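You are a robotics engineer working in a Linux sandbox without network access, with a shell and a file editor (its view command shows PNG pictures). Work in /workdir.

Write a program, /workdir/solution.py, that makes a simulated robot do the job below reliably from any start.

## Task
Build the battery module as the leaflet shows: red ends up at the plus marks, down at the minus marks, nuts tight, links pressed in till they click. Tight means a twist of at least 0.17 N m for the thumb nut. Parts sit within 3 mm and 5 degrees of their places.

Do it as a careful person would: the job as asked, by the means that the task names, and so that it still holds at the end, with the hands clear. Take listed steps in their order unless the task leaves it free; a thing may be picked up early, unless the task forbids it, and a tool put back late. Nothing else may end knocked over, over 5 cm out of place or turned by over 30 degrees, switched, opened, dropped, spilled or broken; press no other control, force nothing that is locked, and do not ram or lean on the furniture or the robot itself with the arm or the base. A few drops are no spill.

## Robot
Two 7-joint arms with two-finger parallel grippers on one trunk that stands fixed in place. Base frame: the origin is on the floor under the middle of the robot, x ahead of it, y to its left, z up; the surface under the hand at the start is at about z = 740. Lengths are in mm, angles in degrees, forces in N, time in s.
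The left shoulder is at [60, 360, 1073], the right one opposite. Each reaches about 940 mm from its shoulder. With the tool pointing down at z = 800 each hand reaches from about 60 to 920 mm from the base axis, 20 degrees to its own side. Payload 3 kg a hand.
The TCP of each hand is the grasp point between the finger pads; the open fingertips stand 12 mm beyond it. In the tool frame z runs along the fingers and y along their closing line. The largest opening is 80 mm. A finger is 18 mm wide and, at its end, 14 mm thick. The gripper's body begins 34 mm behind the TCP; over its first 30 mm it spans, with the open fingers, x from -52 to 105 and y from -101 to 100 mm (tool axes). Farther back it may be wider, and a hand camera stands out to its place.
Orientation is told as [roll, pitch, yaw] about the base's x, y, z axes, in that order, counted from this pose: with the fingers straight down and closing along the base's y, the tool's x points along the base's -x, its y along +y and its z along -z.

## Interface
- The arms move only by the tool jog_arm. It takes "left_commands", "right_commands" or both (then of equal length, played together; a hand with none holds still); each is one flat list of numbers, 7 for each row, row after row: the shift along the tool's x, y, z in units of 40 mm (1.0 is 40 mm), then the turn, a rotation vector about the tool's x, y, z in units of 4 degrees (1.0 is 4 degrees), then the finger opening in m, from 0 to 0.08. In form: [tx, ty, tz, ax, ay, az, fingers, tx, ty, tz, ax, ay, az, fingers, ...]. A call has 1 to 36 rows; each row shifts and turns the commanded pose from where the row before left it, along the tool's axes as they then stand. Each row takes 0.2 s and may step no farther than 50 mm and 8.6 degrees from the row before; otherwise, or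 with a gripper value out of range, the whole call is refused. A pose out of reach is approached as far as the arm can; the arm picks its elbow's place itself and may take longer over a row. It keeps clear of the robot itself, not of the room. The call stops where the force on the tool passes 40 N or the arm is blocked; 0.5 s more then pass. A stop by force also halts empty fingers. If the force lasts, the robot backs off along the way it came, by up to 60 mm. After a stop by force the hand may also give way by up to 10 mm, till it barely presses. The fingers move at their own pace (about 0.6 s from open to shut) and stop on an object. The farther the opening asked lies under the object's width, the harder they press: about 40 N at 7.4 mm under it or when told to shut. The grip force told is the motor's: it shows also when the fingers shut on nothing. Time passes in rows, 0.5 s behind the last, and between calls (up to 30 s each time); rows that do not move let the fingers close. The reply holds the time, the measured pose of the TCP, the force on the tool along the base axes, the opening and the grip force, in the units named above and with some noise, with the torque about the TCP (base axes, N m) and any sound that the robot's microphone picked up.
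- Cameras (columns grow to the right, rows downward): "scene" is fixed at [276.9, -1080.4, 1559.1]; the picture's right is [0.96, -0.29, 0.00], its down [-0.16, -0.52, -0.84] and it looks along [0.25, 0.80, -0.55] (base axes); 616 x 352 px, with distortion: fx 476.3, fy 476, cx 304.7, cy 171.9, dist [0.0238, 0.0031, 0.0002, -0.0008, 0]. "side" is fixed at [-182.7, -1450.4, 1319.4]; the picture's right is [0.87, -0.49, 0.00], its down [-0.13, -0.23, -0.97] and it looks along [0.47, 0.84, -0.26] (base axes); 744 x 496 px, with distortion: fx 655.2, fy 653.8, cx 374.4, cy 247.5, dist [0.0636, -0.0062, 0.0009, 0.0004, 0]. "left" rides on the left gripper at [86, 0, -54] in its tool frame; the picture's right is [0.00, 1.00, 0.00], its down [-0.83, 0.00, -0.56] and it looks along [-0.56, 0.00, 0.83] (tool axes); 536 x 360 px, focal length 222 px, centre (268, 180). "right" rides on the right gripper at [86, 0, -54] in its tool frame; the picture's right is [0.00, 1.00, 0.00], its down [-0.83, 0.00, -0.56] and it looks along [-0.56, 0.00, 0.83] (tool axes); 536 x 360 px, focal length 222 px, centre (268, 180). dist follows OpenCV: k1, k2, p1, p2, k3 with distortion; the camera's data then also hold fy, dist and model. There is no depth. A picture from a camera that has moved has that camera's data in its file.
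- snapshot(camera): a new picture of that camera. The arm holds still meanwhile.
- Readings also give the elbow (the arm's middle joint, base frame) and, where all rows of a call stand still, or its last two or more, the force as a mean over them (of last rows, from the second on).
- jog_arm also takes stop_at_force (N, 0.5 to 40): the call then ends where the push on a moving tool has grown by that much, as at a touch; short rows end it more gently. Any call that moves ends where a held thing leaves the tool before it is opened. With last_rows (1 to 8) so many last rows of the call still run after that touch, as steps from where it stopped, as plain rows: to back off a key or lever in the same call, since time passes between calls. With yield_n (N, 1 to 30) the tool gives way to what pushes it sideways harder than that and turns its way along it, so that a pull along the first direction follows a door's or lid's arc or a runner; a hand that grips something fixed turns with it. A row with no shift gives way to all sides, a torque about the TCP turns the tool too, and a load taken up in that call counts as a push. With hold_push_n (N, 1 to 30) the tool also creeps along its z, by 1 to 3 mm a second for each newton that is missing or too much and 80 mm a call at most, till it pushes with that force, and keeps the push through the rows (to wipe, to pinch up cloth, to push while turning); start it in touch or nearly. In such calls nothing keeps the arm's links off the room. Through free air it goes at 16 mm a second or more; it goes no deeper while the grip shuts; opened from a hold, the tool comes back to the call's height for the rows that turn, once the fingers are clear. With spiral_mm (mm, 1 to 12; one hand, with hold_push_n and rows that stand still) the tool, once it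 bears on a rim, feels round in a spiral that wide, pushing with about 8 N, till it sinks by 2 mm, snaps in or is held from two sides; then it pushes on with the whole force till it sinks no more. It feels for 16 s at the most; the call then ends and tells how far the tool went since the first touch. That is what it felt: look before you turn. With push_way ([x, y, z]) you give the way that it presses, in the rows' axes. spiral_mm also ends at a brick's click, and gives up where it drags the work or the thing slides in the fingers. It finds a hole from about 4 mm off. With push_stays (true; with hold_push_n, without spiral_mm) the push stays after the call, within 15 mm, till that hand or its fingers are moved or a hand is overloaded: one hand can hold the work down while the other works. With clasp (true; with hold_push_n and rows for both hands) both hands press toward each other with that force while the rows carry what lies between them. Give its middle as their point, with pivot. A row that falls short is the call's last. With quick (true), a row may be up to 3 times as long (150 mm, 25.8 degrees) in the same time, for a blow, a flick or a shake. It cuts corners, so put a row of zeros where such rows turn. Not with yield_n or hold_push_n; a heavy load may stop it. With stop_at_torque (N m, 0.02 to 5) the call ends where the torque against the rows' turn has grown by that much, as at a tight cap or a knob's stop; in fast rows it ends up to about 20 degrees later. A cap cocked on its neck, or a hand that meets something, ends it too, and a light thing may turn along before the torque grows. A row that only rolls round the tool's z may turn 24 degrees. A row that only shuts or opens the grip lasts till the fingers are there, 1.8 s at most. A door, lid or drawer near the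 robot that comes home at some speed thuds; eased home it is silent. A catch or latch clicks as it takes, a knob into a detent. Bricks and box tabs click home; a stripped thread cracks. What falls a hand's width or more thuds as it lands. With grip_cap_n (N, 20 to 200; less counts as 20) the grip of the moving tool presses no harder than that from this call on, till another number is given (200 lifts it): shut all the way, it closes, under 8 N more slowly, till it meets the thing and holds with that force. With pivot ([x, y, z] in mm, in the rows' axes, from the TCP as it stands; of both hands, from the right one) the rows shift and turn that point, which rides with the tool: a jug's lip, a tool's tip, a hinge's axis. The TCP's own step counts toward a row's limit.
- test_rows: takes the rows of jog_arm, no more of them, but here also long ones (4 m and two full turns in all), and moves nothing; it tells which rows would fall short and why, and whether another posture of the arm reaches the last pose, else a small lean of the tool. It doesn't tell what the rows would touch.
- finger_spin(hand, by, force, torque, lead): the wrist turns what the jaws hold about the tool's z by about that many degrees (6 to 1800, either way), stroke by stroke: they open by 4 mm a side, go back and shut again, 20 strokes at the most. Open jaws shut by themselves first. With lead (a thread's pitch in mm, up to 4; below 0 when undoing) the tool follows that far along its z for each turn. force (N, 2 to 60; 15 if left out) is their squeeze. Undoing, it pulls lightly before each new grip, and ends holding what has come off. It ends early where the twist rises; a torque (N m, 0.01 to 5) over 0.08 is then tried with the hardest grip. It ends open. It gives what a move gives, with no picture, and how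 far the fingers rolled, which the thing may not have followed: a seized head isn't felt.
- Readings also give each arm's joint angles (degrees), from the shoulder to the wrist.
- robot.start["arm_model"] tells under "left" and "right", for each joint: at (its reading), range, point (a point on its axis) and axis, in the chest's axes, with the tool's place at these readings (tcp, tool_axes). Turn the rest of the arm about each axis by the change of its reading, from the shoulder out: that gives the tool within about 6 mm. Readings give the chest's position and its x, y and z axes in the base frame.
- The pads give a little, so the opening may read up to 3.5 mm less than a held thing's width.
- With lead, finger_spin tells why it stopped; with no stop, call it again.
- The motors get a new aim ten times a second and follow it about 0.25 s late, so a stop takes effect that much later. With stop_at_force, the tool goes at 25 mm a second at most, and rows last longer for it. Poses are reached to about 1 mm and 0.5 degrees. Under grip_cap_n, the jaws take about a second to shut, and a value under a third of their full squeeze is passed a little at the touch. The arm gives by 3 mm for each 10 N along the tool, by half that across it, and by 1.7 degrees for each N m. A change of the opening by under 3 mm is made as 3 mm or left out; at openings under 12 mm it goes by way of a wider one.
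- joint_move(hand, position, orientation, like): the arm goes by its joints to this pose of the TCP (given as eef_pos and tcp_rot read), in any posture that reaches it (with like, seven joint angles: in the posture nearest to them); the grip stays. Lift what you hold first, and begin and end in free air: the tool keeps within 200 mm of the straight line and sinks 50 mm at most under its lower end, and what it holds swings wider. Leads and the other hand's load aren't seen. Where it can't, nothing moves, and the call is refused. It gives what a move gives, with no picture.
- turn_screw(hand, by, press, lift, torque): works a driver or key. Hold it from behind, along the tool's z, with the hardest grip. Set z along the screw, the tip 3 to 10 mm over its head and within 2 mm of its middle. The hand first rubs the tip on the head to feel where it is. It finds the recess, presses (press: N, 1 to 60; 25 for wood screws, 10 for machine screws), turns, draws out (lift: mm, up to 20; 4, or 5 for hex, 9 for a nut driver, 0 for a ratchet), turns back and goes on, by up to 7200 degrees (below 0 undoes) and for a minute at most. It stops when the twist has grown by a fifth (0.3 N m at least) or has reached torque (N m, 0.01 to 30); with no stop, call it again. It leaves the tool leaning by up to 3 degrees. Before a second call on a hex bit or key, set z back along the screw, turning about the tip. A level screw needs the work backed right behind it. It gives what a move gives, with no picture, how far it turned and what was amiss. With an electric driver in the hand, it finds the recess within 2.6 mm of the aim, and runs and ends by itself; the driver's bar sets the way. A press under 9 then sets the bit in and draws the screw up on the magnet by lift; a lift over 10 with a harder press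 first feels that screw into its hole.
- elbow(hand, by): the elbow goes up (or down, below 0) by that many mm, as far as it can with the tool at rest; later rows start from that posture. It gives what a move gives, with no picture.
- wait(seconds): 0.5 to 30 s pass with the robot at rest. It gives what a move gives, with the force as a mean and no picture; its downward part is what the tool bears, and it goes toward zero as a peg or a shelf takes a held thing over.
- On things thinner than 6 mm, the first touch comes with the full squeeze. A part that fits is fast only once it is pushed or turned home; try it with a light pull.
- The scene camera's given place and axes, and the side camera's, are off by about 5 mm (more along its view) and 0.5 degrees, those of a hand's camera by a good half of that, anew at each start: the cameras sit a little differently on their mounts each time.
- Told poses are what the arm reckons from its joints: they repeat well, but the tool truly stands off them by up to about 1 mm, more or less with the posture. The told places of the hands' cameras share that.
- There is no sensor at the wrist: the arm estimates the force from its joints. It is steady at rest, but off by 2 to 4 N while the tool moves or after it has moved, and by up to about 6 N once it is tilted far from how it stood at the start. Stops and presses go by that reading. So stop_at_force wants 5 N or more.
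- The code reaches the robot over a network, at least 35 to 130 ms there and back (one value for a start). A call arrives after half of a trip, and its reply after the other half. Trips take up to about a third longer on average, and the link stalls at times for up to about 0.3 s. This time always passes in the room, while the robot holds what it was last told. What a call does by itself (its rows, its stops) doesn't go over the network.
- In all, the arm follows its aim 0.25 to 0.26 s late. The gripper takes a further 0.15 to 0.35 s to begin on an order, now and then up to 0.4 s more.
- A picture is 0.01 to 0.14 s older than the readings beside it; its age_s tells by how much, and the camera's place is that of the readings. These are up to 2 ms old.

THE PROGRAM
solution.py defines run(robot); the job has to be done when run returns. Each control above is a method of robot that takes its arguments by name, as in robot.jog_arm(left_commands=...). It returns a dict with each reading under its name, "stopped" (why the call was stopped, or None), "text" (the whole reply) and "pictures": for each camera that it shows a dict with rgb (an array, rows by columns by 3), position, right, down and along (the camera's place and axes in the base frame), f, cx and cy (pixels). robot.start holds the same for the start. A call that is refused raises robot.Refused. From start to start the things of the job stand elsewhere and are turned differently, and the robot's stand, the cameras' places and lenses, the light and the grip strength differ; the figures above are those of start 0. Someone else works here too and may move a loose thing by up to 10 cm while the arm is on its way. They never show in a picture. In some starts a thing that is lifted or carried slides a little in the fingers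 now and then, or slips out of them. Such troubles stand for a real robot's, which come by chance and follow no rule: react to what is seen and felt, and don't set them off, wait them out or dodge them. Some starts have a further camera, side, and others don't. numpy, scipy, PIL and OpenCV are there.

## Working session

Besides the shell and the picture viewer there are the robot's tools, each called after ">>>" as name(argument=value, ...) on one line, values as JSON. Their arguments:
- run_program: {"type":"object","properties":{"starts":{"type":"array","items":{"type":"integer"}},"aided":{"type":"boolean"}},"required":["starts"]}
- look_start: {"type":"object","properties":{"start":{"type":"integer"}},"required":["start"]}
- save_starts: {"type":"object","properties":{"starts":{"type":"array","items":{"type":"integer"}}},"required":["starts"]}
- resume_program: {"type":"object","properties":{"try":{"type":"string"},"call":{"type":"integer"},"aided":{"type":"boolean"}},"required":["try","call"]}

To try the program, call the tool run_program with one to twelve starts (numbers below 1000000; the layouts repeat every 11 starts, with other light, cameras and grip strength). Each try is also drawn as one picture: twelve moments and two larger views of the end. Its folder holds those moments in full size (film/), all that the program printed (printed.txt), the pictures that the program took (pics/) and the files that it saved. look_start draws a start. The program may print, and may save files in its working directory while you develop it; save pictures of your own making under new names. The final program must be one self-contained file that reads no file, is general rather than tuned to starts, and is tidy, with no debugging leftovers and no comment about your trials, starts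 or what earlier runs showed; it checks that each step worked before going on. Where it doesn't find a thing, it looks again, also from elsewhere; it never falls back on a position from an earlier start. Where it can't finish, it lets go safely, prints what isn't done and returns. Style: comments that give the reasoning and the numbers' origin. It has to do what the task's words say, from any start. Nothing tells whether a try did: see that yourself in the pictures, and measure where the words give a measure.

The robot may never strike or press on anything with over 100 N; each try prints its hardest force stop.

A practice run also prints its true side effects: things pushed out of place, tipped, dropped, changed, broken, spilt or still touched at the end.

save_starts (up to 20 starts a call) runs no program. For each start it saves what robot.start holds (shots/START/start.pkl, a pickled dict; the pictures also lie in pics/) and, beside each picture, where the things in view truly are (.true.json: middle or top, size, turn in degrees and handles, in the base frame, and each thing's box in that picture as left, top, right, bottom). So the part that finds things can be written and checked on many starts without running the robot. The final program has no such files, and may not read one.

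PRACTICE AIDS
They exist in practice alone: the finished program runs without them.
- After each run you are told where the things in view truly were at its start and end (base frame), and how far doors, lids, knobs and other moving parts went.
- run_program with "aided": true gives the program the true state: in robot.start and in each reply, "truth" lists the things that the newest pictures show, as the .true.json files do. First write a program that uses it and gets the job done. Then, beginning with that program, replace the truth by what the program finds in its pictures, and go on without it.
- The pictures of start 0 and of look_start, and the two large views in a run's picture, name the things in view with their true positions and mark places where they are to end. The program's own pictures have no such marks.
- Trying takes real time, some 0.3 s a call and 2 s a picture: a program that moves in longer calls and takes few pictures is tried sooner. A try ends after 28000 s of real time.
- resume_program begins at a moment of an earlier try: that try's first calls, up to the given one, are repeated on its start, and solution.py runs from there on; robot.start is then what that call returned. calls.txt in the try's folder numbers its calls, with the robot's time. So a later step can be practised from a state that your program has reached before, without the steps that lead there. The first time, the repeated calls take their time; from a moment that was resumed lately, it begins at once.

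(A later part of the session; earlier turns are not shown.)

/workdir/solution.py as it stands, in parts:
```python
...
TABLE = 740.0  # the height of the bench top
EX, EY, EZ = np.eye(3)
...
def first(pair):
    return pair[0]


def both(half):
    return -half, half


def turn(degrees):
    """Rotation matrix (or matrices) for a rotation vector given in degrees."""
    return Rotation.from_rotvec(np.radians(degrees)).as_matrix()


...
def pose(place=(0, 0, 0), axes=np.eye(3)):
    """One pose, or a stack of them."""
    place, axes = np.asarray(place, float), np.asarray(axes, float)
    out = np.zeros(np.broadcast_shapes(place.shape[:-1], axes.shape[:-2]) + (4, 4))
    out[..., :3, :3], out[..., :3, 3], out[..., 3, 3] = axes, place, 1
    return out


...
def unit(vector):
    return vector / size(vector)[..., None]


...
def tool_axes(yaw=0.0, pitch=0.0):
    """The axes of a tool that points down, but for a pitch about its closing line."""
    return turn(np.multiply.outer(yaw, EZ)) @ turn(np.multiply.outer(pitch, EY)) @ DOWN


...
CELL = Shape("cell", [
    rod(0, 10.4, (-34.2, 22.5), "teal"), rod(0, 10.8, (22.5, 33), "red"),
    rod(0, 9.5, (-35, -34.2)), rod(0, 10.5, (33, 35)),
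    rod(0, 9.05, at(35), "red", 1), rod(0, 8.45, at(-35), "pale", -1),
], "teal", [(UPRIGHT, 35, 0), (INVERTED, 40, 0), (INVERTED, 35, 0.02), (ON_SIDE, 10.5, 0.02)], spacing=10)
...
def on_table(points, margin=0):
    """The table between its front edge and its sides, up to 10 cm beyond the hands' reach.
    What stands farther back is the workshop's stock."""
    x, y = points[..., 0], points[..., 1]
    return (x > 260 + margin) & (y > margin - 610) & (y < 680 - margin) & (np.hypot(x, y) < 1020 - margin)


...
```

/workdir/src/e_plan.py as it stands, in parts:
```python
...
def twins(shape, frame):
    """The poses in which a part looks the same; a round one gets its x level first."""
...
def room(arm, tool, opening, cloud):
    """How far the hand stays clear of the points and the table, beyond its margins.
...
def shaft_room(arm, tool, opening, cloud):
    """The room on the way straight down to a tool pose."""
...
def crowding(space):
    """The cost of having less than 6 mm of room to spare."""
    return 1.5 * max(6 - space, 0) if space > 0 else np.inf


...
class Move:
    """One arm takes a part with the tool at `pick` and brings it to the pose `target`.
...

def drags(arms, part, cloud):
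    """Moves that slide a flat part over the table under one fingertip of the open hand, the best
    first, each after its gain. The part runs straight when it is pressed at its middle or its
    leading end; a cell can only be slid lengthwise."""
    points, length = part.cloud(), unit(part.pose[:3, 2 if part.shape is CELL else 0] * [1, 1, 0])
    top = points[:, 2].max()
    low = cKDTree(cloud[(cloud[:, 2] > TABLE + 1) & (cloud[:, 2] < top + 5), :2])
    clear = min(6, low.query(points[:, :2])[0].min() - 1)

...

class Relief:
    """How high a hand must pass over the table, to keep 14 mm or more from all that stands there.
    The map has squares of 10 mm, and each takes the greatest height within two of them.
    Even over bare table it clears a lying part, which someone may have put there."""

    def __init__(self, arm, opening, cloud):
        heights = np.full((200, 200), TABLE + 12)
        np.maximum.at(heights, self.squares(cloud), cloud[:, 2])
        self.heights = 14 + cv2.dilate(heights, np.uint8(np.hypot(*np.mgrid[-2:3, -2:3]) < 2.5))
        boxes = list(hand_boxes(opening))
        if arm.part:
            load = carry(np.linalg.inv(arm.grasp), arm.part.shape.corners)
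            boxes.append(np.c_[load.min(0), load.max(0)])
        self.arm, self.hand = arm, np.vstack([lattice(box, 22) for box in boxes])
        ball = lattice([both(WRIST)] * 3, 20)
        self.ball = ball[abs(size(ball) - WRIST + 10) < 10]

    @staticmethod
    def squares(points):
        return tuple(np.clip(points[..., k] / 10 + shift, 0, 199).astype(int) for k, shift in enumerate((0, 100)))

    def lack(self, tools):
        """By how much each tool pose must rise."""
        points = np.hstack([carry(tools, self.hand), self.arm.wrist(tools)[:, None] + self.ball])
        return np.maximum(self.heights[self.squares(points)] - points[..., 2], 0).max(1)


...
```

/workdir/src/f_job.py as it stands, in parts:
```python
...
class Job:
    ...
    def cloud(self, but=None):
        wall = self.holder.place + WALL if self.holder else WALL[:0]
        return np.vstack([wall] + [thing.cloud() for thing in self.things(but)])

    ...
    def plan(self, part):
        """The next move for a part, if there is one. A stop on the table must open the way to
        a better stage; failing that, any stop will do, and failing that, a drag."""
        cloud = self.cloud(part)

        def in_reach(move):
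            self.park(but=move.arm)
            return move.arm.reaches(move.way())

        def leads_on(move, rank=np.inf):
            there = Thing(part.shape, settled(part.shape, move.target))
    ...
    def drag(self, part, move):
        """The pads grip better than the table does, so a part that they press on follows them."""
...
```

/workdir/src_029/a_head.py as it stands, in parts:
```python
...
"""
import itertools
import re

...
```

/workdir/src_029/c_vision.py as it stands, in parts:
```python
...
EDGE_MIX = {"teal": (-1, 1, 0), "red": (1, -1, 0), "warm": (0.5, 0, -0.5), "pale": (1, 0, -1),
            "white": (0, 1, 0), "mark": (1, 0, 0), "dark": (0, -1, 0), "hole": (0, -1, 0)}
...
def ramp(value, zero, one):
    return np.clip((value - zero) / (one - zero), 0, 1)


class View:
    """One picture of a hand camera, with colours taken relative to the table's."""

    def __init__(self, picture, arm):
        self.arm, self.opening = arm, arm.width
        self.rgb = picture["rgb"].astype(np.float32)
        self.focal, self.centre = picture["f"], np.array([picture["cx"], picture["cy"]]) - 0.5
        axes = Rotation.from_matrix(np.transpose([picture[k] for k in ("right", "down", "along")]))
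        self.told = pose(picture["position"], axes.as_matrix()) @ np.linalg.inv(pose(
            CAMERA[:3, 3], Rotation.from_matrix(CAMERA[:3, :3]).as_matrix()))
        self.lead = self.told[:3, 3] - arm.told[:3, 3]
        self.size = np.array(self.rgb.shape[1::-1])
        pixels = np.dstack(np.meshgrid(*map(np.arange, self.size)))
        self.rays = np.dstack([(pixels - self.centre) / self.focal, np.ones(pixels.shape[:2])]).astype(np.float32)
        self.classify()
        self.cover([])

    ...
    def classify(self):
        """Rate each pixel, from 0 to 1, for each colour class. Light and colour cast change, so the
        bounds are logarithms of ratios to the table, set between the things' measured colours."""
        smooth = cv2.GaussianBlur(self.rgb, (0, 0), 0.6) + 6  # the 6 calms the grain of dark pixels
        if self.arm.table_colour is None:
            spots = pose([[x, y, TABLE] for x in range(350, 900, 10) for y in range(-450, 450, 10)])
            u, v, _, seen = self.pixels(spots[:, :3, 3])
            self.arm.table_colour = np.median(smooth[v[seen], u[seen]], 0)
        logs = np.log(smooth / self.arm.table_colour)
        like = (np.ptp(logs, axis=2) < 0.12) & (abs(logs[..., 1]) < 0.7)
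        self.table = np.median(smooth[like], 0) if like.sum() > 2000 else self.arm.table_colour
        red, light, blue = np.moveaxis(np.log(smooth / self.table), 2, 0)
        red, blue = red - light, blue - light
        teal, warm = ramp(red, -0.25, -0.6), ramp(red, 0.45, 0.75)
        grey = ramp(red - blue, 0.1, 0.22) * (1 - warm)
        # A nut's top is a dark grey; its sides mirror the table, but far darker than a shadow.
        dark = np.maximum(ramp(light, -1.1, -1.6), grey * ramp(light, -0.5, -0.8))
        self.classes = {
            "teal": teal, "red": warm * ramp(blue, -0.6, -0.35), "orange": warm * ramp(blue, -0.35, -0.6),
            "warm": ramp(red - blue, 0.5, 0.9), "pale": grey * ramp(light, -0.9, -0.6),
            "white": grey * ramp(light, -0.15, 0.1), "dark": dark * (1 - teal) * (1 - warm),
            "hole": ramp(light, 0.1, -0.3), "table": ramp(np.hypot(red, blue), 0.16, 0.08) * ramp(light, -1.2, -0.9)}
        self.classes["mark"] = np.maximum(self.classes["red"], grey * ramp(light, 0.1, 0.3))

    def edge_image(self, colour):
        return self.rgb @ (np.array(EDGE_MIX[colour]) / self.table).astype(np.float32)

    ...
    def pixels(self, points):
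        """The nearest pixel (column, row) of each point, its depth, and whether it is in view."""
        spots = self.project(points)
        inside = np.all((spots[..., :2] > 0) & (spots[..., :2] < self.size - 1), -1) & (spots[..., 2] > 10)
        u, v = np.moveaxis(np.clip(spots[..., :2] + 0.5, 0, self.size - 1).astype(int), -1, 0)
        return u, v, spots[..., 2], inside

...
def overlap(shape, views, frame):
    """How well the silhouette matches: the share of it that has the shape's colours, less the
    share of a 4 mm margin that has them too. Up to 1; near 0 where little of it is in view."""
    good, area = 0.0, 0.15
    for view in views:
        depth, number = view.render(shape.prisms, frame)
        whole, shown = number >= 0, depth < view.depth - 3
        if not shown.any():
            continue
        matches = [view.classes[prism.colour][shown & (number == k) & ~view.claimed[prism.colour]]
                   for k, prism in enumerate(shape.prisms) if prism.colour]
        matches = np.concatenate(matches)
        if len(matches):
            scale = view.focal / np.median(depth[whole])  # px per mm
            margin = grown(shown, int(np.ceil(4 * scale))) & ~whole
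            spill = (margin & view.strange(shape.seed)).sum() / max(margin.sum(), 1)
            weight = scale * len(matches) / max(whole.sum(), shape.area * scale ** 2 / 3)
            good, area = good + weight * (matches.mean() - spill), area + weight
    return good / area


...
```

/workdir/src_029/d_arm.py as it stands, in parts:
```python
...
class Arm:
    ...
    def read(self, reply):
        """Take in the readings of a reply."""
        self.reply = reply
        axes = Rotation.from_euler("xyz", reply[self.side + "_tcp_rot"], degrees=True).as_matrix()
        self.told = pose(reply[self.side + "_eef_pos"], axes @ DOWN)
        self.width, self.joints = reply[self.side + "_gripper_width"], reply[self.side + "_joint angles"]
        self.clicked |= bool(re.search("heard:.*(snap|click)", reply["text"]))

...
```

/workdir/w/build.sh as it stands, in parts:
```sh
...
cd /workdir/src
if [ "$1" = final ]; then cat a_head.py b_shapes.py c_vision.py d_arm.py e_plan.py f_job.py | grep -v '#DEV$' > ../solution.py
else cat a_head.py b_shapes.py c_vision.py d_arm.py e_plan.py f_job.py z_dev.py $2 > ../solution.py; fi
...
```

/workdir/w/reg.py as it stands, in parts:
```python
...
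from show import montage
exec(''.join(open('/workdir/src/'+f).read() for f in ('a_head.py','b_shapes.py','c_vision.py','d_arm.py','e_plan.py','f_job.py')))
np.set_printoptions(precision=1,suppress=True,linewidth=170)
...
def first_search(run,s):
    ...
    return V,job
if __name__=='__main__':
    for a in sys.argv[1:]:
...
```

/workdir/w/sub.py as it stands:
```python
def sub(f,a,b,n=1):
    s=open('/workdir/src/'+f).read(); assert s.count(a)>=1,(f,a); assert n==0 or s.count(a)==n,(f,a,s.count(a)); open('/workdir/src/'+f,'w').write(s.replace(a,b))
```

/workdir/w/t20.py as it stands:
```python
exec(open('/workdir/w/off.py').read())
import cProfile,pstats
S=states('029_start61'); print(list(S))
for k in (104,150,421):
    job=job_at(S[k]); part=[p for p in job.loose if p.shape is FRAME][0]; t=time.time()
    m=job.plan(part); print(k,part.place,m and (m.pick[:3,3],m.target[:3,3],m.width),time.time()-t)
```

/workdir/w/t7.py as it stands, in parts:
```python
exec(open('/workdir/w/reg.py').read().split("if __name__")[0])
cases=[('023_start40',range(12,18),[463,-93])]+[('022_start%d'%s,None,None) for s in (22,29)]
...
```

View /workdir/w/o.png

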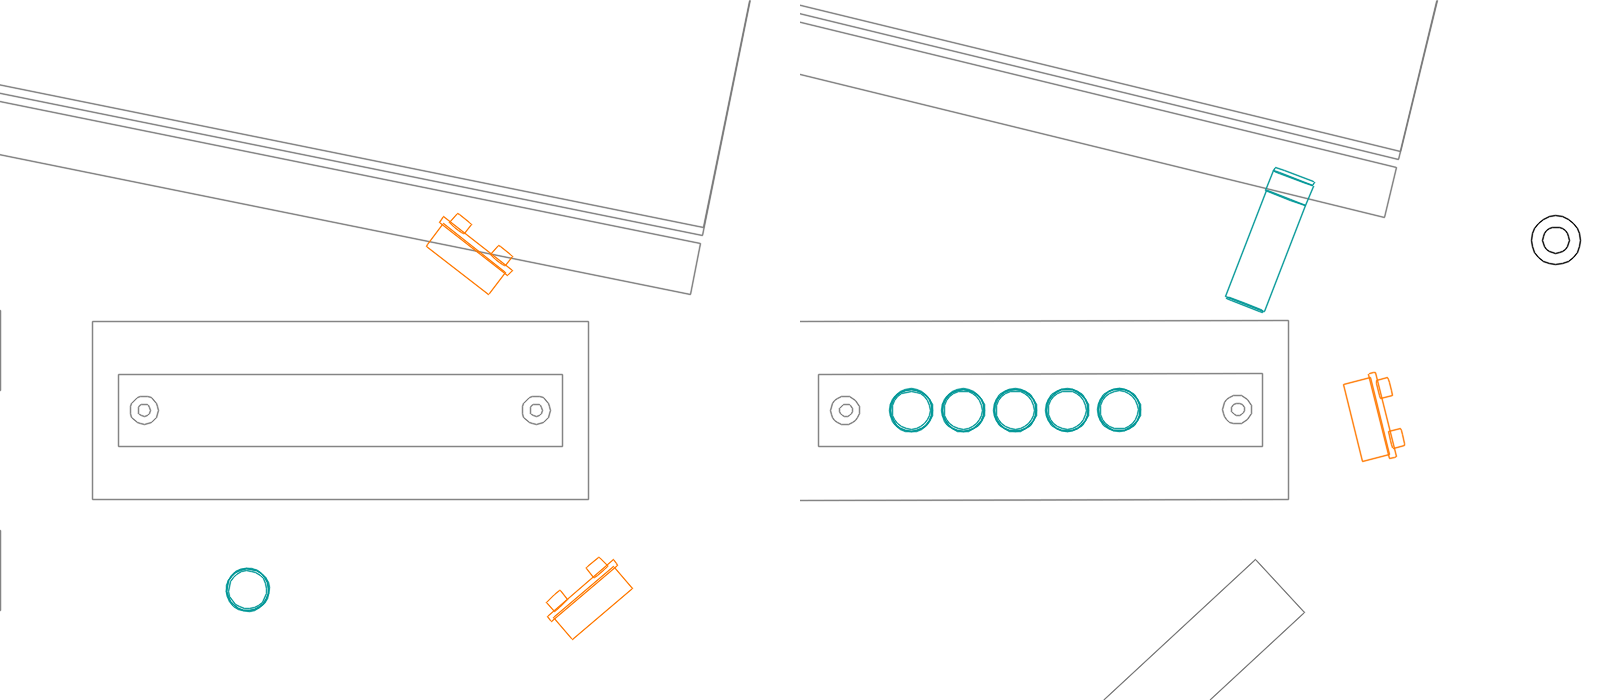

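```bash
cd /workdir; export OMP_NUM_THREADS=1 OPENBLAS_NUM_THREADS=1; cat > w/e4.py <<'E'
import sys; sys.path.insert(0,'w')
from sub import sub
sub('c_vision.py','''        self.rgb = picture["rgb"].astype(np.float32)
''','''        self.rgb = picture["rgb"]
''')
sub('c_vision.py','''        pixels = np.dstack(np.meshgrid(*map(np.arange, self.size)))
        self.rays = np.dstack([(pixels - self.centre) / self.focal, np.ones(pixels.shape[:2])]).astype(np.float32)
''','''        self.rays = pixel_rays(*self.size, *self.centre, self.focal)
''')
sub('c_vision.py','''class View:
''','''@functools.lru_cache(4)
def pixel_rays(width, height, cx, cy, focal):
    """The direction of each pixel in the camera's axes."""
    u, v = np.meshgrid(np.arange(width), np.arange(height))
    return np.dstack([(u - cx) / focal, (v - cy) / focal, np.ones(u.shape)]).astype(np.float32)


class View:
''')
sub('c_vision.py','''cv2.GaussianBlur(self.rgb, (0, 0), 0.6)''','''cv2.GaussianBlur(np.float32(self.rgb), (0, 0), 0.6)''')
sub('c_vision.py','''        self.classes = {
            "teal"''','''        classes = {
            "teal"''')
sub('c_vision.py','''        self.classes["mark"] = np.maximum(self.classes["red"], grey * ramp(light, 0.1, 0.3))
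''','''        classes["mark"] = np.maximum(classes["red"], grey * ramp(light, 0.1, 0.3))
        self.classes = {colour: np.float16(rating) for colour, rating in classes.items()}  # a search holds 20 views
''')
sub('c_vision.py','''        return self.rgb @ (np.array(EDGE_MIX[colour]) / self.table).astype(np.float32)''','''        return np.float32(self.rgb) @ np.float32(EDGE_MIX[colour] / self.table)''')
sub('c_vision.py','''        matches = np.concatenate(matches)
''','''        matches = np.concatenate(matches, dtype=float)
''')
sub('a_head.py','''import itertools
''','''import functools
import itertools
''')
E
python w/e4.py; grep -n "classes\[" src/*.py | cut -c1-170; cat > w/t22.py <<'E'
import sys,resource
old=sys.argv[1]=='old'; runs=sys.argv[2:]
s=open('/workdir/w/reg.py').read().split("if __name__")[0]
exec(s.replace('/workdir/src/','/workdir/src_029/') if old else s)
for a in runs: first_search(a,int(a.split('start')[1])%11)
print(resource.getrusage(resource.RUSAGE_SELF).ru_maxrss/1024)
E
(python w/t22.py old 029_start59 029_start65 029_start72 > w/a.txt &  python w/t22.py new 029_start59 029_start65 029_start72 > w/b.txt; wait); cat w/a.txt w/b.txt
```

```text
src/c_vision.py:76:        classes["mark"] = np.maximum(classes["red"], grey * ramp(light, 0.1, 0.3))
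src/c_vision.py:140:        return (self.classes[colour] > 0.5) & ~self.claimed[colour] & ~self.clutter
src/c_vision.py:281:            hit += np.sum(counts * view.classes[colour][spots], 1)
src/c_vision.py:295:        matches = [view.classes[prism.colour][shown & (number == k) & ~view.claimed[prism.colour]]
src/c_vision.py:526:        votes += np.sum(clear * (view.classes["red"][v, u] - view.classes["white"][v, u]), 1)
029_start59 True 28s  | frame 1 q.85 | rack 2 q.67,.73,.44,.41,.40,.30,.35,.38,.45,.40,.44,.39 | cell 6 q.86,.85,.77,.82,.74,.76 | link 3 [3mm t1 at [ 714. -164.  748.]] q.84,.79,.80 | nut 2 q.85,.85
029_start65 True 29s  | frame 1 q.83 | rack 2 q.72,.64,.51,.47,.46,.46,.40,.33,.25 | cell 6 q.84,.79,.78,.78,.80,.75 | link 3 q.79,.78,.79 | nut 2 q.82,.84
029_start72 True 26s  | frame 1 q.89 | rack 2 q.70,.71 | cell 6 q.87,.79,.79,.81,.78,.77 | link 3 q.84,.78,.80 | nut 2 q.87,.87
366.12109375
029_start59 True 28s  | frame 1 q.85 | rack 2 q.67,.72,.44,.40,.40,.31,.44,.43,.40,.31 | cell 6 q.86,.85,.79,.81,.75,.76 | link 3 [3mm t2 at [ 714. -164.  748.]] q.84,.79,.79 | nut 2 q.86,.86
029_start65 True 29s  | frame 1 q.84 | rack 2 q.72,.64,.40,.51,.35,.33,.47,.26 | cell 6 q.84,.79,.78,.78,.78,.75 | link 3 q.79,.78,.79 | nut 2 q.84,.84
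029_start72 True 26s  | frame 1 q.90 | rack 2 q.71,.71 | cell 6 q.87,.81,.79,.78,.77,.79 | link 3 q.80,.84,.79 | nut 2 q.87,.87
273.73046875
```

```bash
cd /workdir; grep -h "top frame q.*tilt \(8[5-9]\|9[0-5]\)\." runs/*/log.txt | cut -c1-130; for s in 53 58; do tail -1 runs/025_start$s/printed.txt; grep "move .* top frame" runs/025_start$s/log.txt | cut -c1-150; done
```

```text
 695.6   close#70 top frame q 0.74 [420.9  38.3 851. ] tilt 90.1 yaw -78.2 moved [ 1.8 -1.2 -0. ]
 619.0   close#60 top frame q 0.70 [480.3  78.9 850.9] tilt 90.2 yaw -44.7 moved [ 0.6 -1.4 -0.1]
 166.0   close#15 top frame q 0.15 [509.3  73.4 851.2] tilt 89.8 yaw -46.4 moved [-10.3  24.    0.2]
 169.7   close#15 top frame q 0.23 [ 375.4 -100.9  877.1] tilt 89.7 yaw -3.0 moved [-4.1  9.  26.1]
The battery module is built.
 424.7   move left top frame pick [484.8 -20.  754. ] lean 0 yaw -76 open 52.0 -> SEAT [669.1  -0.5 830.2] lean 0 yaw -90
 490.8   move right top frame pick [494.5 -17.7 754. ] lean 0 yaw 105 open 52.0 -> SEAT [669.1  -0.5 830.2] lean 0 yaw 90
 565.9   move right top frame pick [527.7 -21.3 756. ] lean 15 yaw 110 open 52.0 -> table [423.6  31.7 851. ] lean 75 yaw 120
 644.7   move right top frame pick [510.9 -53.  756.6] lean 21 yaw 94 open 52.0 -> table [427.6  34.6 821.2] lean 69 yaw 150
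 685.1   move right top frame pick [411.1  44.2 851. ] lean 69 yaw 150 open 52.0 -> table [419.1  39.5 756.6] lean 21 yaw 150
 724.2   move left top frame pick [419.1  39.5 754. ] lean 0 yaw -30 open 52.0 -> SEAT [669.1  -0.5 829.9] lean 0 yaw -90
The battery module is built.
 405.4   move left top frame pick [563.4 112.8 754. ] lean 0 yaw -103 open 52.0 -> SEAT [769.8  30.3 830.2] lean 0 yaw -90
 495.4   move left top frame pick [645.4  26.7 758.8] lean 11 yaw -89 open 52.0 -> table [483.1  82.2 830.2] lean 75 yaw -150
 574.0   move left top frame pick [577.9  42.4 756. ] lean 15 yaw -85 open 52.0 -> table [488.9  80.3 851. ] lean 75 yaw -180
 610.3   move right top frame pick [469.2  80.3 951. ] lean 36 yaw -0 open 52.0 -> table [529.8  -6.3 757.8] lean 54 yaw -60
 640.2   move right top frame pick [494.8  54.3 756.3] lean 18 yaw 120 open 52.0 -> SEAT [769.7 -29.7 832.2] lean 18 yaw 90
```

```bash
cd /workdir; export OMP_NUM_THREADS=1 OPENBLAS_NUM_THREADS=1; cat > w/e5.py <<'E'
import sys; sys.path.insert(0,'w')
from sub import sub
s=open('src/e_plan.py').read()
a=s.index('def drags('); b=s.index('class Relief')
s=s[:a]+'''def presses(arms, part, length, cloud):
    """The hundred best ways to put one fingertip of the open hand on a lying part: the arm, the
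    tool's pose, and the end of the part that is pressed (along `length`; 0 is its middle)."""
    yaws, pitches, fingers = np.reshape(np.meshgrid(range(0, 360, 15), range(-30, 46, 6), both(46)), (3, -1))
    axes, found = tool_axes(yaws, pitches), []
    tips = np.einsum("nij,jn->ni", axes, [-9 * np.sign(pitches), fingers, np.full(len(axes), 12)])  # the lowest edge
    for arm, end in itertools.product(arms, (0, -1, 1)):
        spot = part.place + 0.55 * end * part.shape.lever * length
        tools = pose([*spot[:2], part.cloud()[:, 2].max()] - tips, axes)
        found += [(strain + crowding(room(arm, tool, 80, cloud)), arm, tool, end)
                  for strain, tool in zip(arm.strain(tools), tools) if strain < np.inf]
    return [press for cost, *press in sorted(found, key=first)[:100] if cost < np.inf]


def drags(arms, part, cloud):
    """Moves that slide a lying part over the table under a fingertip, each after its gain, the best
    first. The part runs straight when it is pressed at its middle or its leading end; a cell goes
    lengthwise only. A gain is free table round it, up to the 60 mm that a hand needs, and nearness."""
    points, length = part.cloud(), unit(part.pose[:3, 2 if part.shape is CELL else 0] * [1, 1, 0])
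    low = cKDTree(cloud[(cloud[:, 2] > TABLE + 1) & (cloud[:, 2] < points[:, 2].max() + 5), :2])

    def gaps(shift):
        return low.query((points + shift)[..., :2])[0].clip(max=60)

    ways = turn(np.arange(0, 360, 180 if part.shape is CELL else 10)[:, None] * EZ) @ length
    slides = [(np.mean(gaps(far * way) - gaps(0)) - far * (0.05 + 0.1 * way[0]), far, way)
              for far in (30, 50, 80, 120, 180) for way in ways if on_table(part.place + far * way, 100)]
    options, start = presses(arms, part, length, cloud), twins(part.shape, part.pose)[0]
    for gain, far, way in sorted(slides, key=first, reverse=True):
        shift, steps = pose(far * way), np.arange(0, far + 1, 10)[:, None] * way
        for arm, tool, end in options if gaps(steps[:, None]).min() > min(6, gaps(0).min() - 1) else ():
            if (not end or end * length @ way > 0.8) and arm.strain(shift @ tool) < np.inf and all(
                    shaft_room(arm, pose(step) @ tool, 80, cloud) > 0 for step in [*steps[::-2], steps[0]]):
                yield gain, Move(arm, tool, np.linalg.inv(start) @ tool, 0, shift @ start)
                break


'''+s[b:]
open('src/e_plan.py','w').write(s)
sub('f_job.py','''        a better stage; failing that, any stop will do, and failing that, a drag."""''','''        a better stage; failing that, any stop will do. The last resorts are a grasp askew and a drag."""''')
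E
python w/e5.py; python w/t20.py | cut -c1-140; python w/drop.py 57 25 l; python w/rnd.py 5 l; w/build.sh dev; awk 'length>120' solution.py | grep -v DEV | head -3
```

```text
[104, 150, 166, 170, 219, 239, 256, 275, 280, 329, 345, 349, 368, 372, 392, 398, 417, 421, 459, 497, 535, 573, 611, 649, 687, 725, 763, 766]
104 [ 755.1 -192.   747.3] (array([ 755.1, -238. ,  766.7]), array([ 746.2, -271.5,  747.3]), 0) 10.273053407669067
150 [ 767.  -148.5  747.6] (array([ 770.7, -256.4,  767.1]), array([ 746.5, -327.3,  747.6]), 0) 7.46929931640625
421 [ 767.5 -148.3  746.9] (array([ 771.3, -256.1,  766.6]), array([ 747.1, -327.1,  746.9]), 0) 7.925887107849121
57 ok thumb nut built 7 at [  78. -109.    8.] tilt 0 4 ['drag thumb nut'] 3s
25 ok cell built 1 at [105. 290.  10.] tilt 90 7 ['drag cell'] 21s
5 ok 18 ['drag link'] 13s
1876 ../solution.py
    if np.linalg.norm(miss[:3]) > 2.5 and not r['stopped'] and not options: log('    MISS', short(r), r[arm.side + '_joint angles'])
    log('    go', arm.side[0], arm.tool[:3, 3].round(1), np.round(r[arm.side + '_tcp_rot']), 'miss', miss.round(1), 'w %.1f' % arm.width, 'F', np.round(r[arm.side + '_ft_force']), 'j', [round(j) for j in arm.joints[4:]], options or '', (r['stopped'] or '')[:70], heard or '')
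    im = cv2.resize(np.ascontiguousarray(v.rgb[:, :, ::-1]).astype(np.uint8), None, fx=sc, fy=sc, interpolation=cv2.INTER_CUBIC)
```

>>> run_program(starts=[61,83,94,105,70,71,73,74,75,76,77], aided=true)

```text
start 61: the program ran to its end; ended at 1340 s after 634 calls; force stops 0; side effects: none; picture: runs/030_start61/film.png
truly, at the start (base frame, mm): lithium cell middle [496.0, -121.0, 775.0], turned -82.0 degrees; lithium cell middle [801.0, 97.0, 775.0], turned 43.0 degrees; lithium cell middle [590.0, 93.0, 780.0], turned -90.0 degrees; lithium cell middle [700.0, 177.0, 780.0], turned -90.0 degrees; lithium cell middle [553.0, 41.0, 775.0], turned -167.0 degrees; lithium cell middle [700.0, 93.0, 780.0], turned -90.0 degrees; top frame middle [756.0, -192.0, 747.0], turned 94.0 degrees; thumb nut middle [447.0, -261.0, 748.0], turned 93.0 degrees; thumb nut middle [589.0, -376.0, 748.0], turned -87.0 degrees; cell link middle [469.0, -196.0, 748.0], turned 159.0 degrees; cell link middle [667.0, -321.0, 748.0], turned 166.0 degrees; cell link middle [609.0, -255.0, 748.0], turned -62.0 degrees
truly, at the end (base frame, mm): lithium cell middle [670.0, -139.0, 789.0], turned 38.0 degrees; lithium cell middle [670.0, -35.0, 789.0], turned 121.0 degrees; lithium cell middle [670.0, -113.0, 789.0], turned 0.0 degrees; lithium cell middle [670.0, -165.0, 789.0], turned 149.0 degrees; lithium cell middle [670.0, -87.0, 789.0], turned 165.0 degrees; lithium cell middle [670.0, -61.0, 789.0], turned 165.0 degrees; top frame middle [670.0, -100.0, 823.0], turned 90.0 degrees; thumb nut middle [670.0, -2.0, 839.0], turned 78.0 degrees; thumb nut middle [670.0, -198.0, 839.0], turned -113.0 degrees; cell link middle [670.0, -100.0,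 836.0], turned -90.0 degrees; cell link middle [670.0, -152.0, 836.0], turned 90.0 degrees; cell link middle [670.0, -48.0, 836.0], turned 90.0 degrees
cell 1: the cell slipped out of the fingers
link 5-6: the link slipped out of the fingers
The battery module is built.

start 83: the program ran to its end; ended at 1078 s after 494 calls; force stops 0; side effects: none; picture: runs/030_start83/film.png
truly, at the start (base frame, mm): lithium cell middle [496.0, -121.0, 775.0], turned -82.0 degrees; lithium cell middle [801.0, 97.0, 775.0], turned 43.0 degrees; lithium cell middle [590.0, 93.0, 780.0], turned -90.0 degrees; lithium cell middle [700.0, 177.0, 780.0], turned -90.0 degrees; lithium cell middle [553.0, 41.0, 775.0], turned -167.0 degrees; lithium cell middle [700.0, 93.0, 780.0], turned -90.0 degrees; top frame middle [756.0, -192.0, 747.0], turned 94.0 degrees; thumb nut middle [447.0, -261.0, 748.0], turned 93.0 degrees; thumb nut middle [589.0, -376.0, 748.0], turned -87.0 degrees; cell link middle [469.0, -196.0, 748.0], turned 159.0 degrees; cell link middle [667.0, -321.0, 748.0], turned 166.0 degrees; cell link middle [609.0, -255.0, 748.0], turned -62.0 degrees
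truly, at the end (base frame, mm): lithium cell middle [670.0, -139.0, 789.0], turned -82.0 degrees; lithium cell middle [670.0, -35.0, 789.0], turned 88.0 degrees; lithium cell middle [670.0, -113.0, 789.0], turned 0.0 degrees; lithium cell middle [670.0, -165.0, 789.0], turned 150.0 degrees; lithium cell middle [670.0, -87.0, 789.0], turned -78.0 degrees; lithium cell middle [670.0, -61.0, 789.0], turned 171.0 degrees; top frame middle [670.0, -100.0, 823.0], turned 90.0 degrees; thumb nut middle [670.0, -2.0, 839.0], turned 74.0 degrees; thumb nut middle [670.0, -198.0, 839.0], turned -114.0 degrees; cell link middle [670.0, -100.0, 836.0], turned -90.0 degrees; cell link middle [670.0, -152.0, 836.0], turned -90.0 degrees; cell link middle [670.0, -48.0, 836.0], turned 90.0 degrees
The battery module is built.

start 94: the program ran to its end; ended at 1769 s after 909 calls; force stops 0; side effects: none; picture: runs/030_start94/film.png
truly, at the start (base frame, mm): lithium cell middle [496.0, -121.0, 775.0], turned -82.0 degrees; lithium cell middle [801.0, 97.0, 775.0], turned 43.0 degrees; lithium cell middle [590.0, 93.0, 780.0], turned -90.0 degrees; lithium cell middle [700.0, 177.0, 780.0], turned -90.0 degrees; lithium cell middle [553.0, 42.0, 775.0], turned -167.0 degrees; lithium cell middle [700.0, 93.0, 780.0], turned -90.0 degrees; top frame middle [756.0, -192.0, 747.0], turned 94.0 degrees; thumb nut middle [447.0, -261.0, 748.0], turned 93.0 degrees; thumb nut middle [589.0, -376.0, 748.0], turned -87.0 degrees; cell link middle [469.0, -196.0, 748.0], turned 159.0 degrees; cell link middle [667.0, -321.0, 748.0], turned 166.0 degrees; cell link middle [610.0, -255.0, 748.0], turned -62.0 degrees; leaflet middle [904.0, -160.0,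 873.0], turned -93.0 degrees
truly, at the end (base frame, mm): lithium cell middle [670.0, -139.0, 789.0], turned 8.0 degrees; lithium cell middle [670.0, -35.0, 789.0], turned 88.0 degrees; lithium cell middle [670.0, -113.0, 789.0], turned 5.0 degrees; lithium cell middle [670.0, -165.0, 789.0], turned 150.0 degrees; lithium cell middle [670.0, -87.0, 789.0], turned -93.0 degrees; lithium cell middle [670.0, -61.0, 789.0], turned 165.0 degrees; top frame middle [421.0, -460.0, 851.0], turned 90.0 degrees; thumb nut middle [447.0, -261.0, 748.0], turned 93.0 degrees; thumb nut middle [589.0, -376.0, 748.0], turned -87.0 degrees; cell link middle [469.0, -196.0, 748.0], turned 159.0 degrees; cell link middle [667.0, -321.0, 748.0], turned 166.0 degrees; cell link middle [610.0, -255.0, 748.0], turned -62.0 degrees
top frame: the top frame is not where it was
top frame: no top frame is found
top frame: no top frame is found
top frame: no top frame is found
top frame: no top frame can be taken
top frame: no top frame is found
top frame: no top frame is found
top frame: no top frame can be taken
top frame: no top frame is found
top frame: no top frame is found
Giving up: ten tries have failed. Not done: top frame, right thumb nut, left thumb nut, link 1-2, link 3-4, link 5-6

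start 105: the program ran to its end; ended at 1052 s after 491 calls; force stops 0; side effects: none; picture: runs/030_start105/film.png
truly, at the start (base frame, mm): lithium cell middle [496.0, -121.0, 775.0], turned -82.0 degrees; lithium cell middle [801.0, 97.0, 775.0], turned 43.0 degrees; lithium cell middle [590.0, 93.0, 780.0], turned -90.0 degrees; lithium cell middle [700.0, 177.0, 780.0], turned -90.0 degrees; lithium cell middle [553.0, 42.0, 775.0], turned -167.0 degrees; lithium cell middle [700.0, 93.0, 780.0], turned -90.0 degrees; top frame middle [756.0, -192.0, 747.0], turned 94.0 degrees; thumb nut middle [447.0, -261.0, 748.0], turned 93.0 degrees; thumb nut middle [589.0, -376.0, 748.0], turned -87.0 degrees; cell link middle [469.0, -196.0, 748.0], turned 159.0 degrees; cell link middle [667.0, -321.0, 748.0], turned 166.0 degrees; cell link middle [610.0, -255.0, 748.0], turned -62.0 degrees
truly, at the end (base frame, mm): 
The battery module is built.

start 70: the program ran to its end; ended at 1257 s after 639 calls; force stops 0; side effects: none; picture: runs/030_start70/film.png
truly, at the start (base frame, mm): lithium cell middle [761.0, 28.0, 775.0], turned 56.0 degrees; lithium cell middle [524.0, 124.0, 775.0], turned 104.0 degrees; lithium cell middle [590.0, 193.0, 780.0], turned -90.0 degrees; lithium cell middle [700.0, 277.0, 780.0], turned -90.0 degrees; lithium cell middle [761.0, 137.0, 775.0], turned -43.0 degrees; lithium cell middle [700.0, 193.0, 780.0], turned -90.0 degrees; top frame middle [500.0, -53.0, 747.0], turned -128.0 degrees; thumb nut middle [715.0, -323.0, 748.0], turned -179.0 degrees; thumb nut middle [767.0, -218.0, 748.0], turned 53.0 degrees; cell link middle [470.0, -191.0, 748.0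], turned -103.0 degrees; cell link middle [624.0, -209.0, 751.0], turned -110.0 degrees; cell link middle [712.0, -163.0, 748.0], turned 97.0 degrees
truly, at the end (base frame, mm): lithium cell middle [670.0, 65.0, 789.0], turned 131.0 degrees; lithium cell middle [670.0, -39.0, 789.0], turned 147.0 degrees; lithium cell middle [670.0, -13.0, 789.0], turned -84.0 degrees; lithium cell middle [670.0, -65.0, 789.0], turned -90.0 degrees; lithium cell middle [670.0, 13.0, 789.0], turned -117.0 degrees; lithium cell middle [670.0, 39.0, 789.0], turned -105.0 degrees; top frame middle [670.0, 0.0, 823.0], turned -90.0 degrees; thumb nut middle [670.0, 98.0, 839.0], turned -91.0 degrees; thumb nut middle [670.0, -98.0, 839.0], turned 109.0 degrees; cell link middle [670.0, 0.0, 836.0], turned -90.0 degrees; cell link middle [670.0, 52.0, 836.0], turned -90.0 degrees; cell link middle [670.0, -52.0, 836.0], turned -90.0 degrees
cell 1: the link slipped out of the fingers
cell 5: the cell slipped out of the fingers
left thumb nut: the thumb nut slipped out of the fingers
link 5-6: the right arm did not get through: stopped in row 7 (right hand): the held thing left the tool; the commanded pose is now the measured one
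link 5-6: the link slipped out of the fingers
The battery module is built.

start 71: the program ran to its end; ended at 1145 s after 552 calls; force stops 0; side effects: none; picture: runs/030_start71/film.png
truly, at the start (base frame, mm): lithium cell middle [638.0, 202.0, 775.0], turned -38.0 degrees; lithium cell middle [760.0, 213.0, 775.0], turned 88.0 degrees; lithium cell middle [690.0, 243.0, 780.0], turned -90.0 degrees; lithium cell middle [800.0, 327.0, 780.0], turned -90.0 degrees; lithium cell middle [857.0, 149.0, 775.0], turned 112.0 degrees; lithium cell middle [800.0, 243.0, 780.0], turned -90.0 degrees; top frame middle [607.0, 11.0, 747.0], turned -47.0 degrees; thumb nut middle [731.0, -284.0, 748.0], turned 115.0 degrees; thumb nut middle [855.0, -208.0, 748.0], turned 53.0 degrees; cell link middle [572.0, -147.0, 748.0], turned 159.0 degrees; cell link middle [767.0, -117.0, 748.0], turned -167.0 degrees; cell link middle [859.0, -1.0, 748.0], turned 73.0 degrees
truly, at the end (base frame, mm): lithium cell middle [770.0, 11.0, 789.0], turned 13.0 degrees; lithium cell middle [770.0, 63.0, 789.0], turned 148.0 degrees; lithium cell middle [770.0, 37.0, 789.0], turned -90.0 degrees; lithium cell middle [770.0, -15.0, 789.0], turned -83.0 degrees; lithium cell middle [770.0, 115.0, 789.0], turned 172.0 degrees; lithium cell middle [770.0, 89.0, 789.0], turned -135.0 degrees; top frame middle [770.0, 50.0, 823.0], turned -90.0 degrees; thumb nut middle [770.0, 148.0, 839.0], turned -25.0 degrees; thumb nut middle [770.0, -48.0, 839.0], turned 105.0 degrees; cell link middle [770.0, 50.0, 836.0], turned -90.0 degrees; cell link middle [770.0, 102.0, 836.0], turned 90.0 degrees; cell link middle [770.0, -2.0, 836.0], turned -90.0 degrees
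link 1-2: the link slipped out of the fingers
The battery module is built.

start 73: the program ran to its end; ended at 1576 s after 839 calls; force stops 0; side effects: none; picture: runs/030_start73/film.png
truly, at the start (base frame, mm): lithium cell middle [769.0, 44.0, 775.0], turned -156.0 degrees; lithium cell middle [488.0, 55.0, 775.0], turned -154.0 degrees; lithium cell middle [590.0, 93.0, 780.0], turned -90.0 degrees; lithium cell middle [700.0, 177.0, 780.0], turned -90.0 degrees; lithium cell middle [750.0, -65.0, 775.0], turned 117.0 degrees; lithium cell middle [700.0, 93.0, 780.0], turned -90.0 degrees; top frame middle [463.0, -93.0, 747.0], turned -83.0 degrees; thumb nut middle [599.0, -379.0, 748.0], turned 17.0 degrees; thumb nut middle [781.0, -369.0, 748.0], turned 98.0 degrees; cell link middle [482.0, -313.0, 748.0], turned -176.0 degrees; cell link middle [580.0, -218.0, 748.0], turned 25.0 degrees; cell link middle [759.0, -119.0, 748.0], turned -153.0 degrees
truly, at the end (base frame, mm): lithium cell middle [670.0, -87.0, 789.0], turned 157.0 degrees; lithium cell middle [670.0, -139.0, 789.0], turned -64.0 degrees; lithium cell middle [670.0, -61.0, 789.0], turned 150.0 degrees; lithium cell middle [670.0, -113.0, 789.0], turned -89.0 degrees; lithium cell middle [670.0, -35.0, 789.0], turned -153.0 degrees; lithium cell middle [670.0, -165.0, 789.0], turned -132.0 degrees; top frame middle [670.0, -100.0, 823.0], turned -90.0 degrees; thumb nut middle [670.0, -198.0, 839.0], turned -17.0 degrees; thumb nut middle [670.0, -2.0, 839.0], turned 68.0 degrees; cell link middle [670.0, -152.0, 836.0], turned 90.0 degrees; cell link middle [670.0, -48.0, 836.0], turned -90.0 degrees; cell link middle [670.0, -100.0, 836.0], turned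 -90.0 degrees
cell 1: the link slipped out of the fingers
cell 3: the fingers missed the link
cell 2: the cell slipped out of the fingers
cell 2: the cell slipped out of the fingers
link 1-2: the link slipped out of the fingers
link 5-6: the link slipped out of the fingers
The battery module is built.

start 74: the program ran to its end; ended at 1119 s after 484 calls; force stops 0; side effects: none; picture: runs/030_start74/film.png
truly, at the start (base frame, mm): lithium cell middle [865.0, 114.0, 775.0], turned -84.0 degrees; lithium cell middle [603.0, 282.0, 775.0], turned -114.0 degrees; lithium cell middle [690.0, 193.0, 780.0], turned -90.0 degrees; lithium cell middle [800.0, 277.0, 780.0], turned -90.0 degrees; lithium cell middle [949.0, 277.0, 775.0], turned 59.0 degrees; lithium cell middle [800.0, 193.0, 780.0], turned -90.0 degrees; top frame middle [599.0, 80.0, 747.0], turned 110.0 degrees; thumb nut middle [758.0, -338.0, 748.0], turned 41.0 degrees; thumb nut middle [633.0, -324.0, 748.0], turned -77.0 degrees; cell link middle [649.0, -92.0, 748.0], turned 74.0 degrees; cell link middle [705.0, -185.0, 748.0], turned -100.0 degrees; cell link middle [869.0, -163.0, 748.0], turned -49.0 degrees
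truly, at the end (base frame, mm): 
The battery module is built.

start 75: the program ran to its end; ended at 1005 s after 447 calls; force stops 0; side effects: none; picture: runs/030_start75/film.png
truly, at the start (base frame, mm): lithium cell middle [753.0, -6.0, 775.0], turned -2.0 degrees; lithium cell middle [584.0, 76.0, 775.0], turned 101.0 degrees; lithium cell middle [590.0, 193.0, 780.0], turned -90.0 degrees; lithium cell middle [700.0, 277.0, 780.0], turned -90.0 degrees; lithium cell middle [415.0, 209.0, 775.0], turned -47.0 degrees; lithium cell middle [700.0, 193.0, 780.0], turned -90.0 degrees; top frame middle [486.0, -20.0, 747.0], turned 104.0 degrees; thumb nut middle [447.0, -174.0, 748.0], turned -41.0 degrees; thumb nut middle [757.0, -337.0, 748.0], turned -152.0 degrees; cell link middle [595.0, -257.0, 748.0], turned 54.0 degrees; cell link middle [632.0, -175.0, 748.0], turned -153.0 degrees; cell link middle [754.0, -146.0, 748.0], turned 156.0 degrees
truly, at the end (base frame, mm): lithium cell middle [670.0, 65.0, 789.0], turned 12.0 degrees; lithium cell middle [670.0, 13.0, 789.0], turned 26.0 degrees; lithium cell middle [670.0, -13.0, 789.0], turned -90.0 degrees; lithium cell middle [670.0, -65.0, 789.0], turned -90.0 degrees; lithium cell middle [670.0, -39.0, 789.0], turned -47.0 degrees; lithium cell middle [670.0, 39.0, 789.0], turned -102.0 degrees; top frame middle [670.0, 0.0, 823.0], turned 90.0 degrees; thumb nut middle [670.0, -98.0, 839.0], turned 15.0 degrees; thumb nut middle [670.0, 98.0, 839.0], turned -160.0 degrees; cell link middle [670.0, 0.0, 836.0], turned -90.0 degrees; cell link middle [670.0, 52.0, 836.0], turned -90.0 degrees; cell link middle [670.0, -52.0, 836.0], turned -90.0 degrees
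The battery module is built.

start 76: the program ran to its end; ended at 1115 s after 526 calls; force stops 0; side effects: none; picture: runs/030_start76/film.png
truly, at the start (base frame, mm): lithium cell middle [859.0, 187.0, 775.0], turned 21.0 degrees; lithium cell middle [583.0, 335.0, 775.0], turned 177.0 degrees; lithium cell middle [690.0, 243.0, 780.0], turned -90.0 degrees; lithium cell middle [800.0, 327.0, 780.0], turned -90.0 degrees; lithium cell middle [746.0, 254.0, 775.0], turned -78.0 degrees; lithium cell middle [800.0, 243.0, 780.0], turned -90.0 degrees; top frame middle [509.0, 87.0, 747.0], turned -41.0 degrees; thumb nut middle [625.0, -251.0, 748.0], turned -166.0 degrees; thumb nut middle [770.0, -172.0, 748.0], turned -131.0 degrees; cell link middle [540.0, -75.0, 748.0], turned -10.0 degrees; cell link middle [678.0, -164.0, 748.0], turned 158.0 degrees; cell link middle [709.0, -101.0, 748.0], turned -21.0 degrees
truly, at the end (base frame, mm): lithium cell middle [770.0, 116.0, 789.0], turned 66.0 degrees; lithium cell middle [770.0, 11.0, 789.0], turned -138.0 degrees; lithium cell middle [770.0, 37.0, 789.0], turned -90.0 degrees; lithium cell middle [770.0, -15.0, 789.0], turned -90.0 degrees; lithium cell middle [770.0, 64.0, 789.0], turned 29.0 degrees; lithium cell middle [770.0, 89.0, 789.0], turned -135.0 degrees; top frame middle [770.0, 50.0, 823.0], turned -90.0 degrees; thumb nut middle [770.0, 148.0, 839.0], turned -19.0 degrees; thumb nut middle [770.0, -48.0, 839.0], turned -68.0 degrees; cell link middle [770.0, -2.0, 836.0], turned -90.0 degrees; cell link middle [770.0, 50.0, 836.0], turned 90.0 degrees; cell link middle [770.0, 102.0, 836.0], turned 90.0 degrees
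The battery module is built.

start 77: the program ran to its end; ended at 1083 s after 515 calls; force stops 0; side effects: none; picture: runs/030_start77/film.png
truly, at the start (base frame, mm): lithium cell middle [820.0, 248.0, 775.0], turned 160.0 degrees; lithium cell middle [818.0, 129.0, 775.0], turned 54.0 degrees; lithium cell middle [640.0, 93.0, 780.0], turned -90.0 degrees; lithium cell middle [750.0, 177.0, 780.0], turned -90.0 degrees; lithium cell middle [789.0, 35.0, 775.0], turned -61.0 degrees; lithium cell middle [750.0, 93.0, 780.0], turned -90.0 degrees; top frame middle [534.0, -29.0, 747.0], turned 40.0 degrees; thumb nut middle [575.0, -384.0, 748.0], turned -82.0 degrees; thumb nut middle [813.0, -242.0, 748.0], turned -20.0 degrees; cell link middle [652.0, -283.0, 748.0], turned -161.0 degrees; cell link middle [723.0, -274.0, 748.0], turned -18.0 degrees; cell link middle [821.0, -191.0, 748.0], turned 180.0 degrees
truly, at the end (base frame, mm): lithium cell middle [720.0, -139.0, 789.0], turned 161.0 degrees; lithium cell middle [720.0, -87.0, 789.0], turned -6.0 degrees; lithium cell middle [721.0, -113.0, 789.0], turned 0.0 degrees; lithium cell middle [720.0, -165.0, 789.0], turned 180.0 degrees; lithium cell middle [720.0, -34.0, 789.0], turned -17.0 degrees; lithium cell middle [720.0, -61.0, 789.0], turned 164.0 degrees; top frame middle [720.0, -99.0, 823.0], turned 90.0 degrees; thumb nut middle [720.0, -2.0, 839.0], turned -115.0 degrees; thumb nut middle [720.0, -198.0, 839.0], turned 8.0 degrees; cell link middle [720.0, -151.0, 836.0], turned -90.0 degrees; cell link middle [720.0, -99.0, 836.0], turned 90.0 degrees; cell link middle [720.0, -47.0, 836.0], turned 90.0 degrees
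cell 2: the cell slipped out of the fingers
The battery module is built.
```

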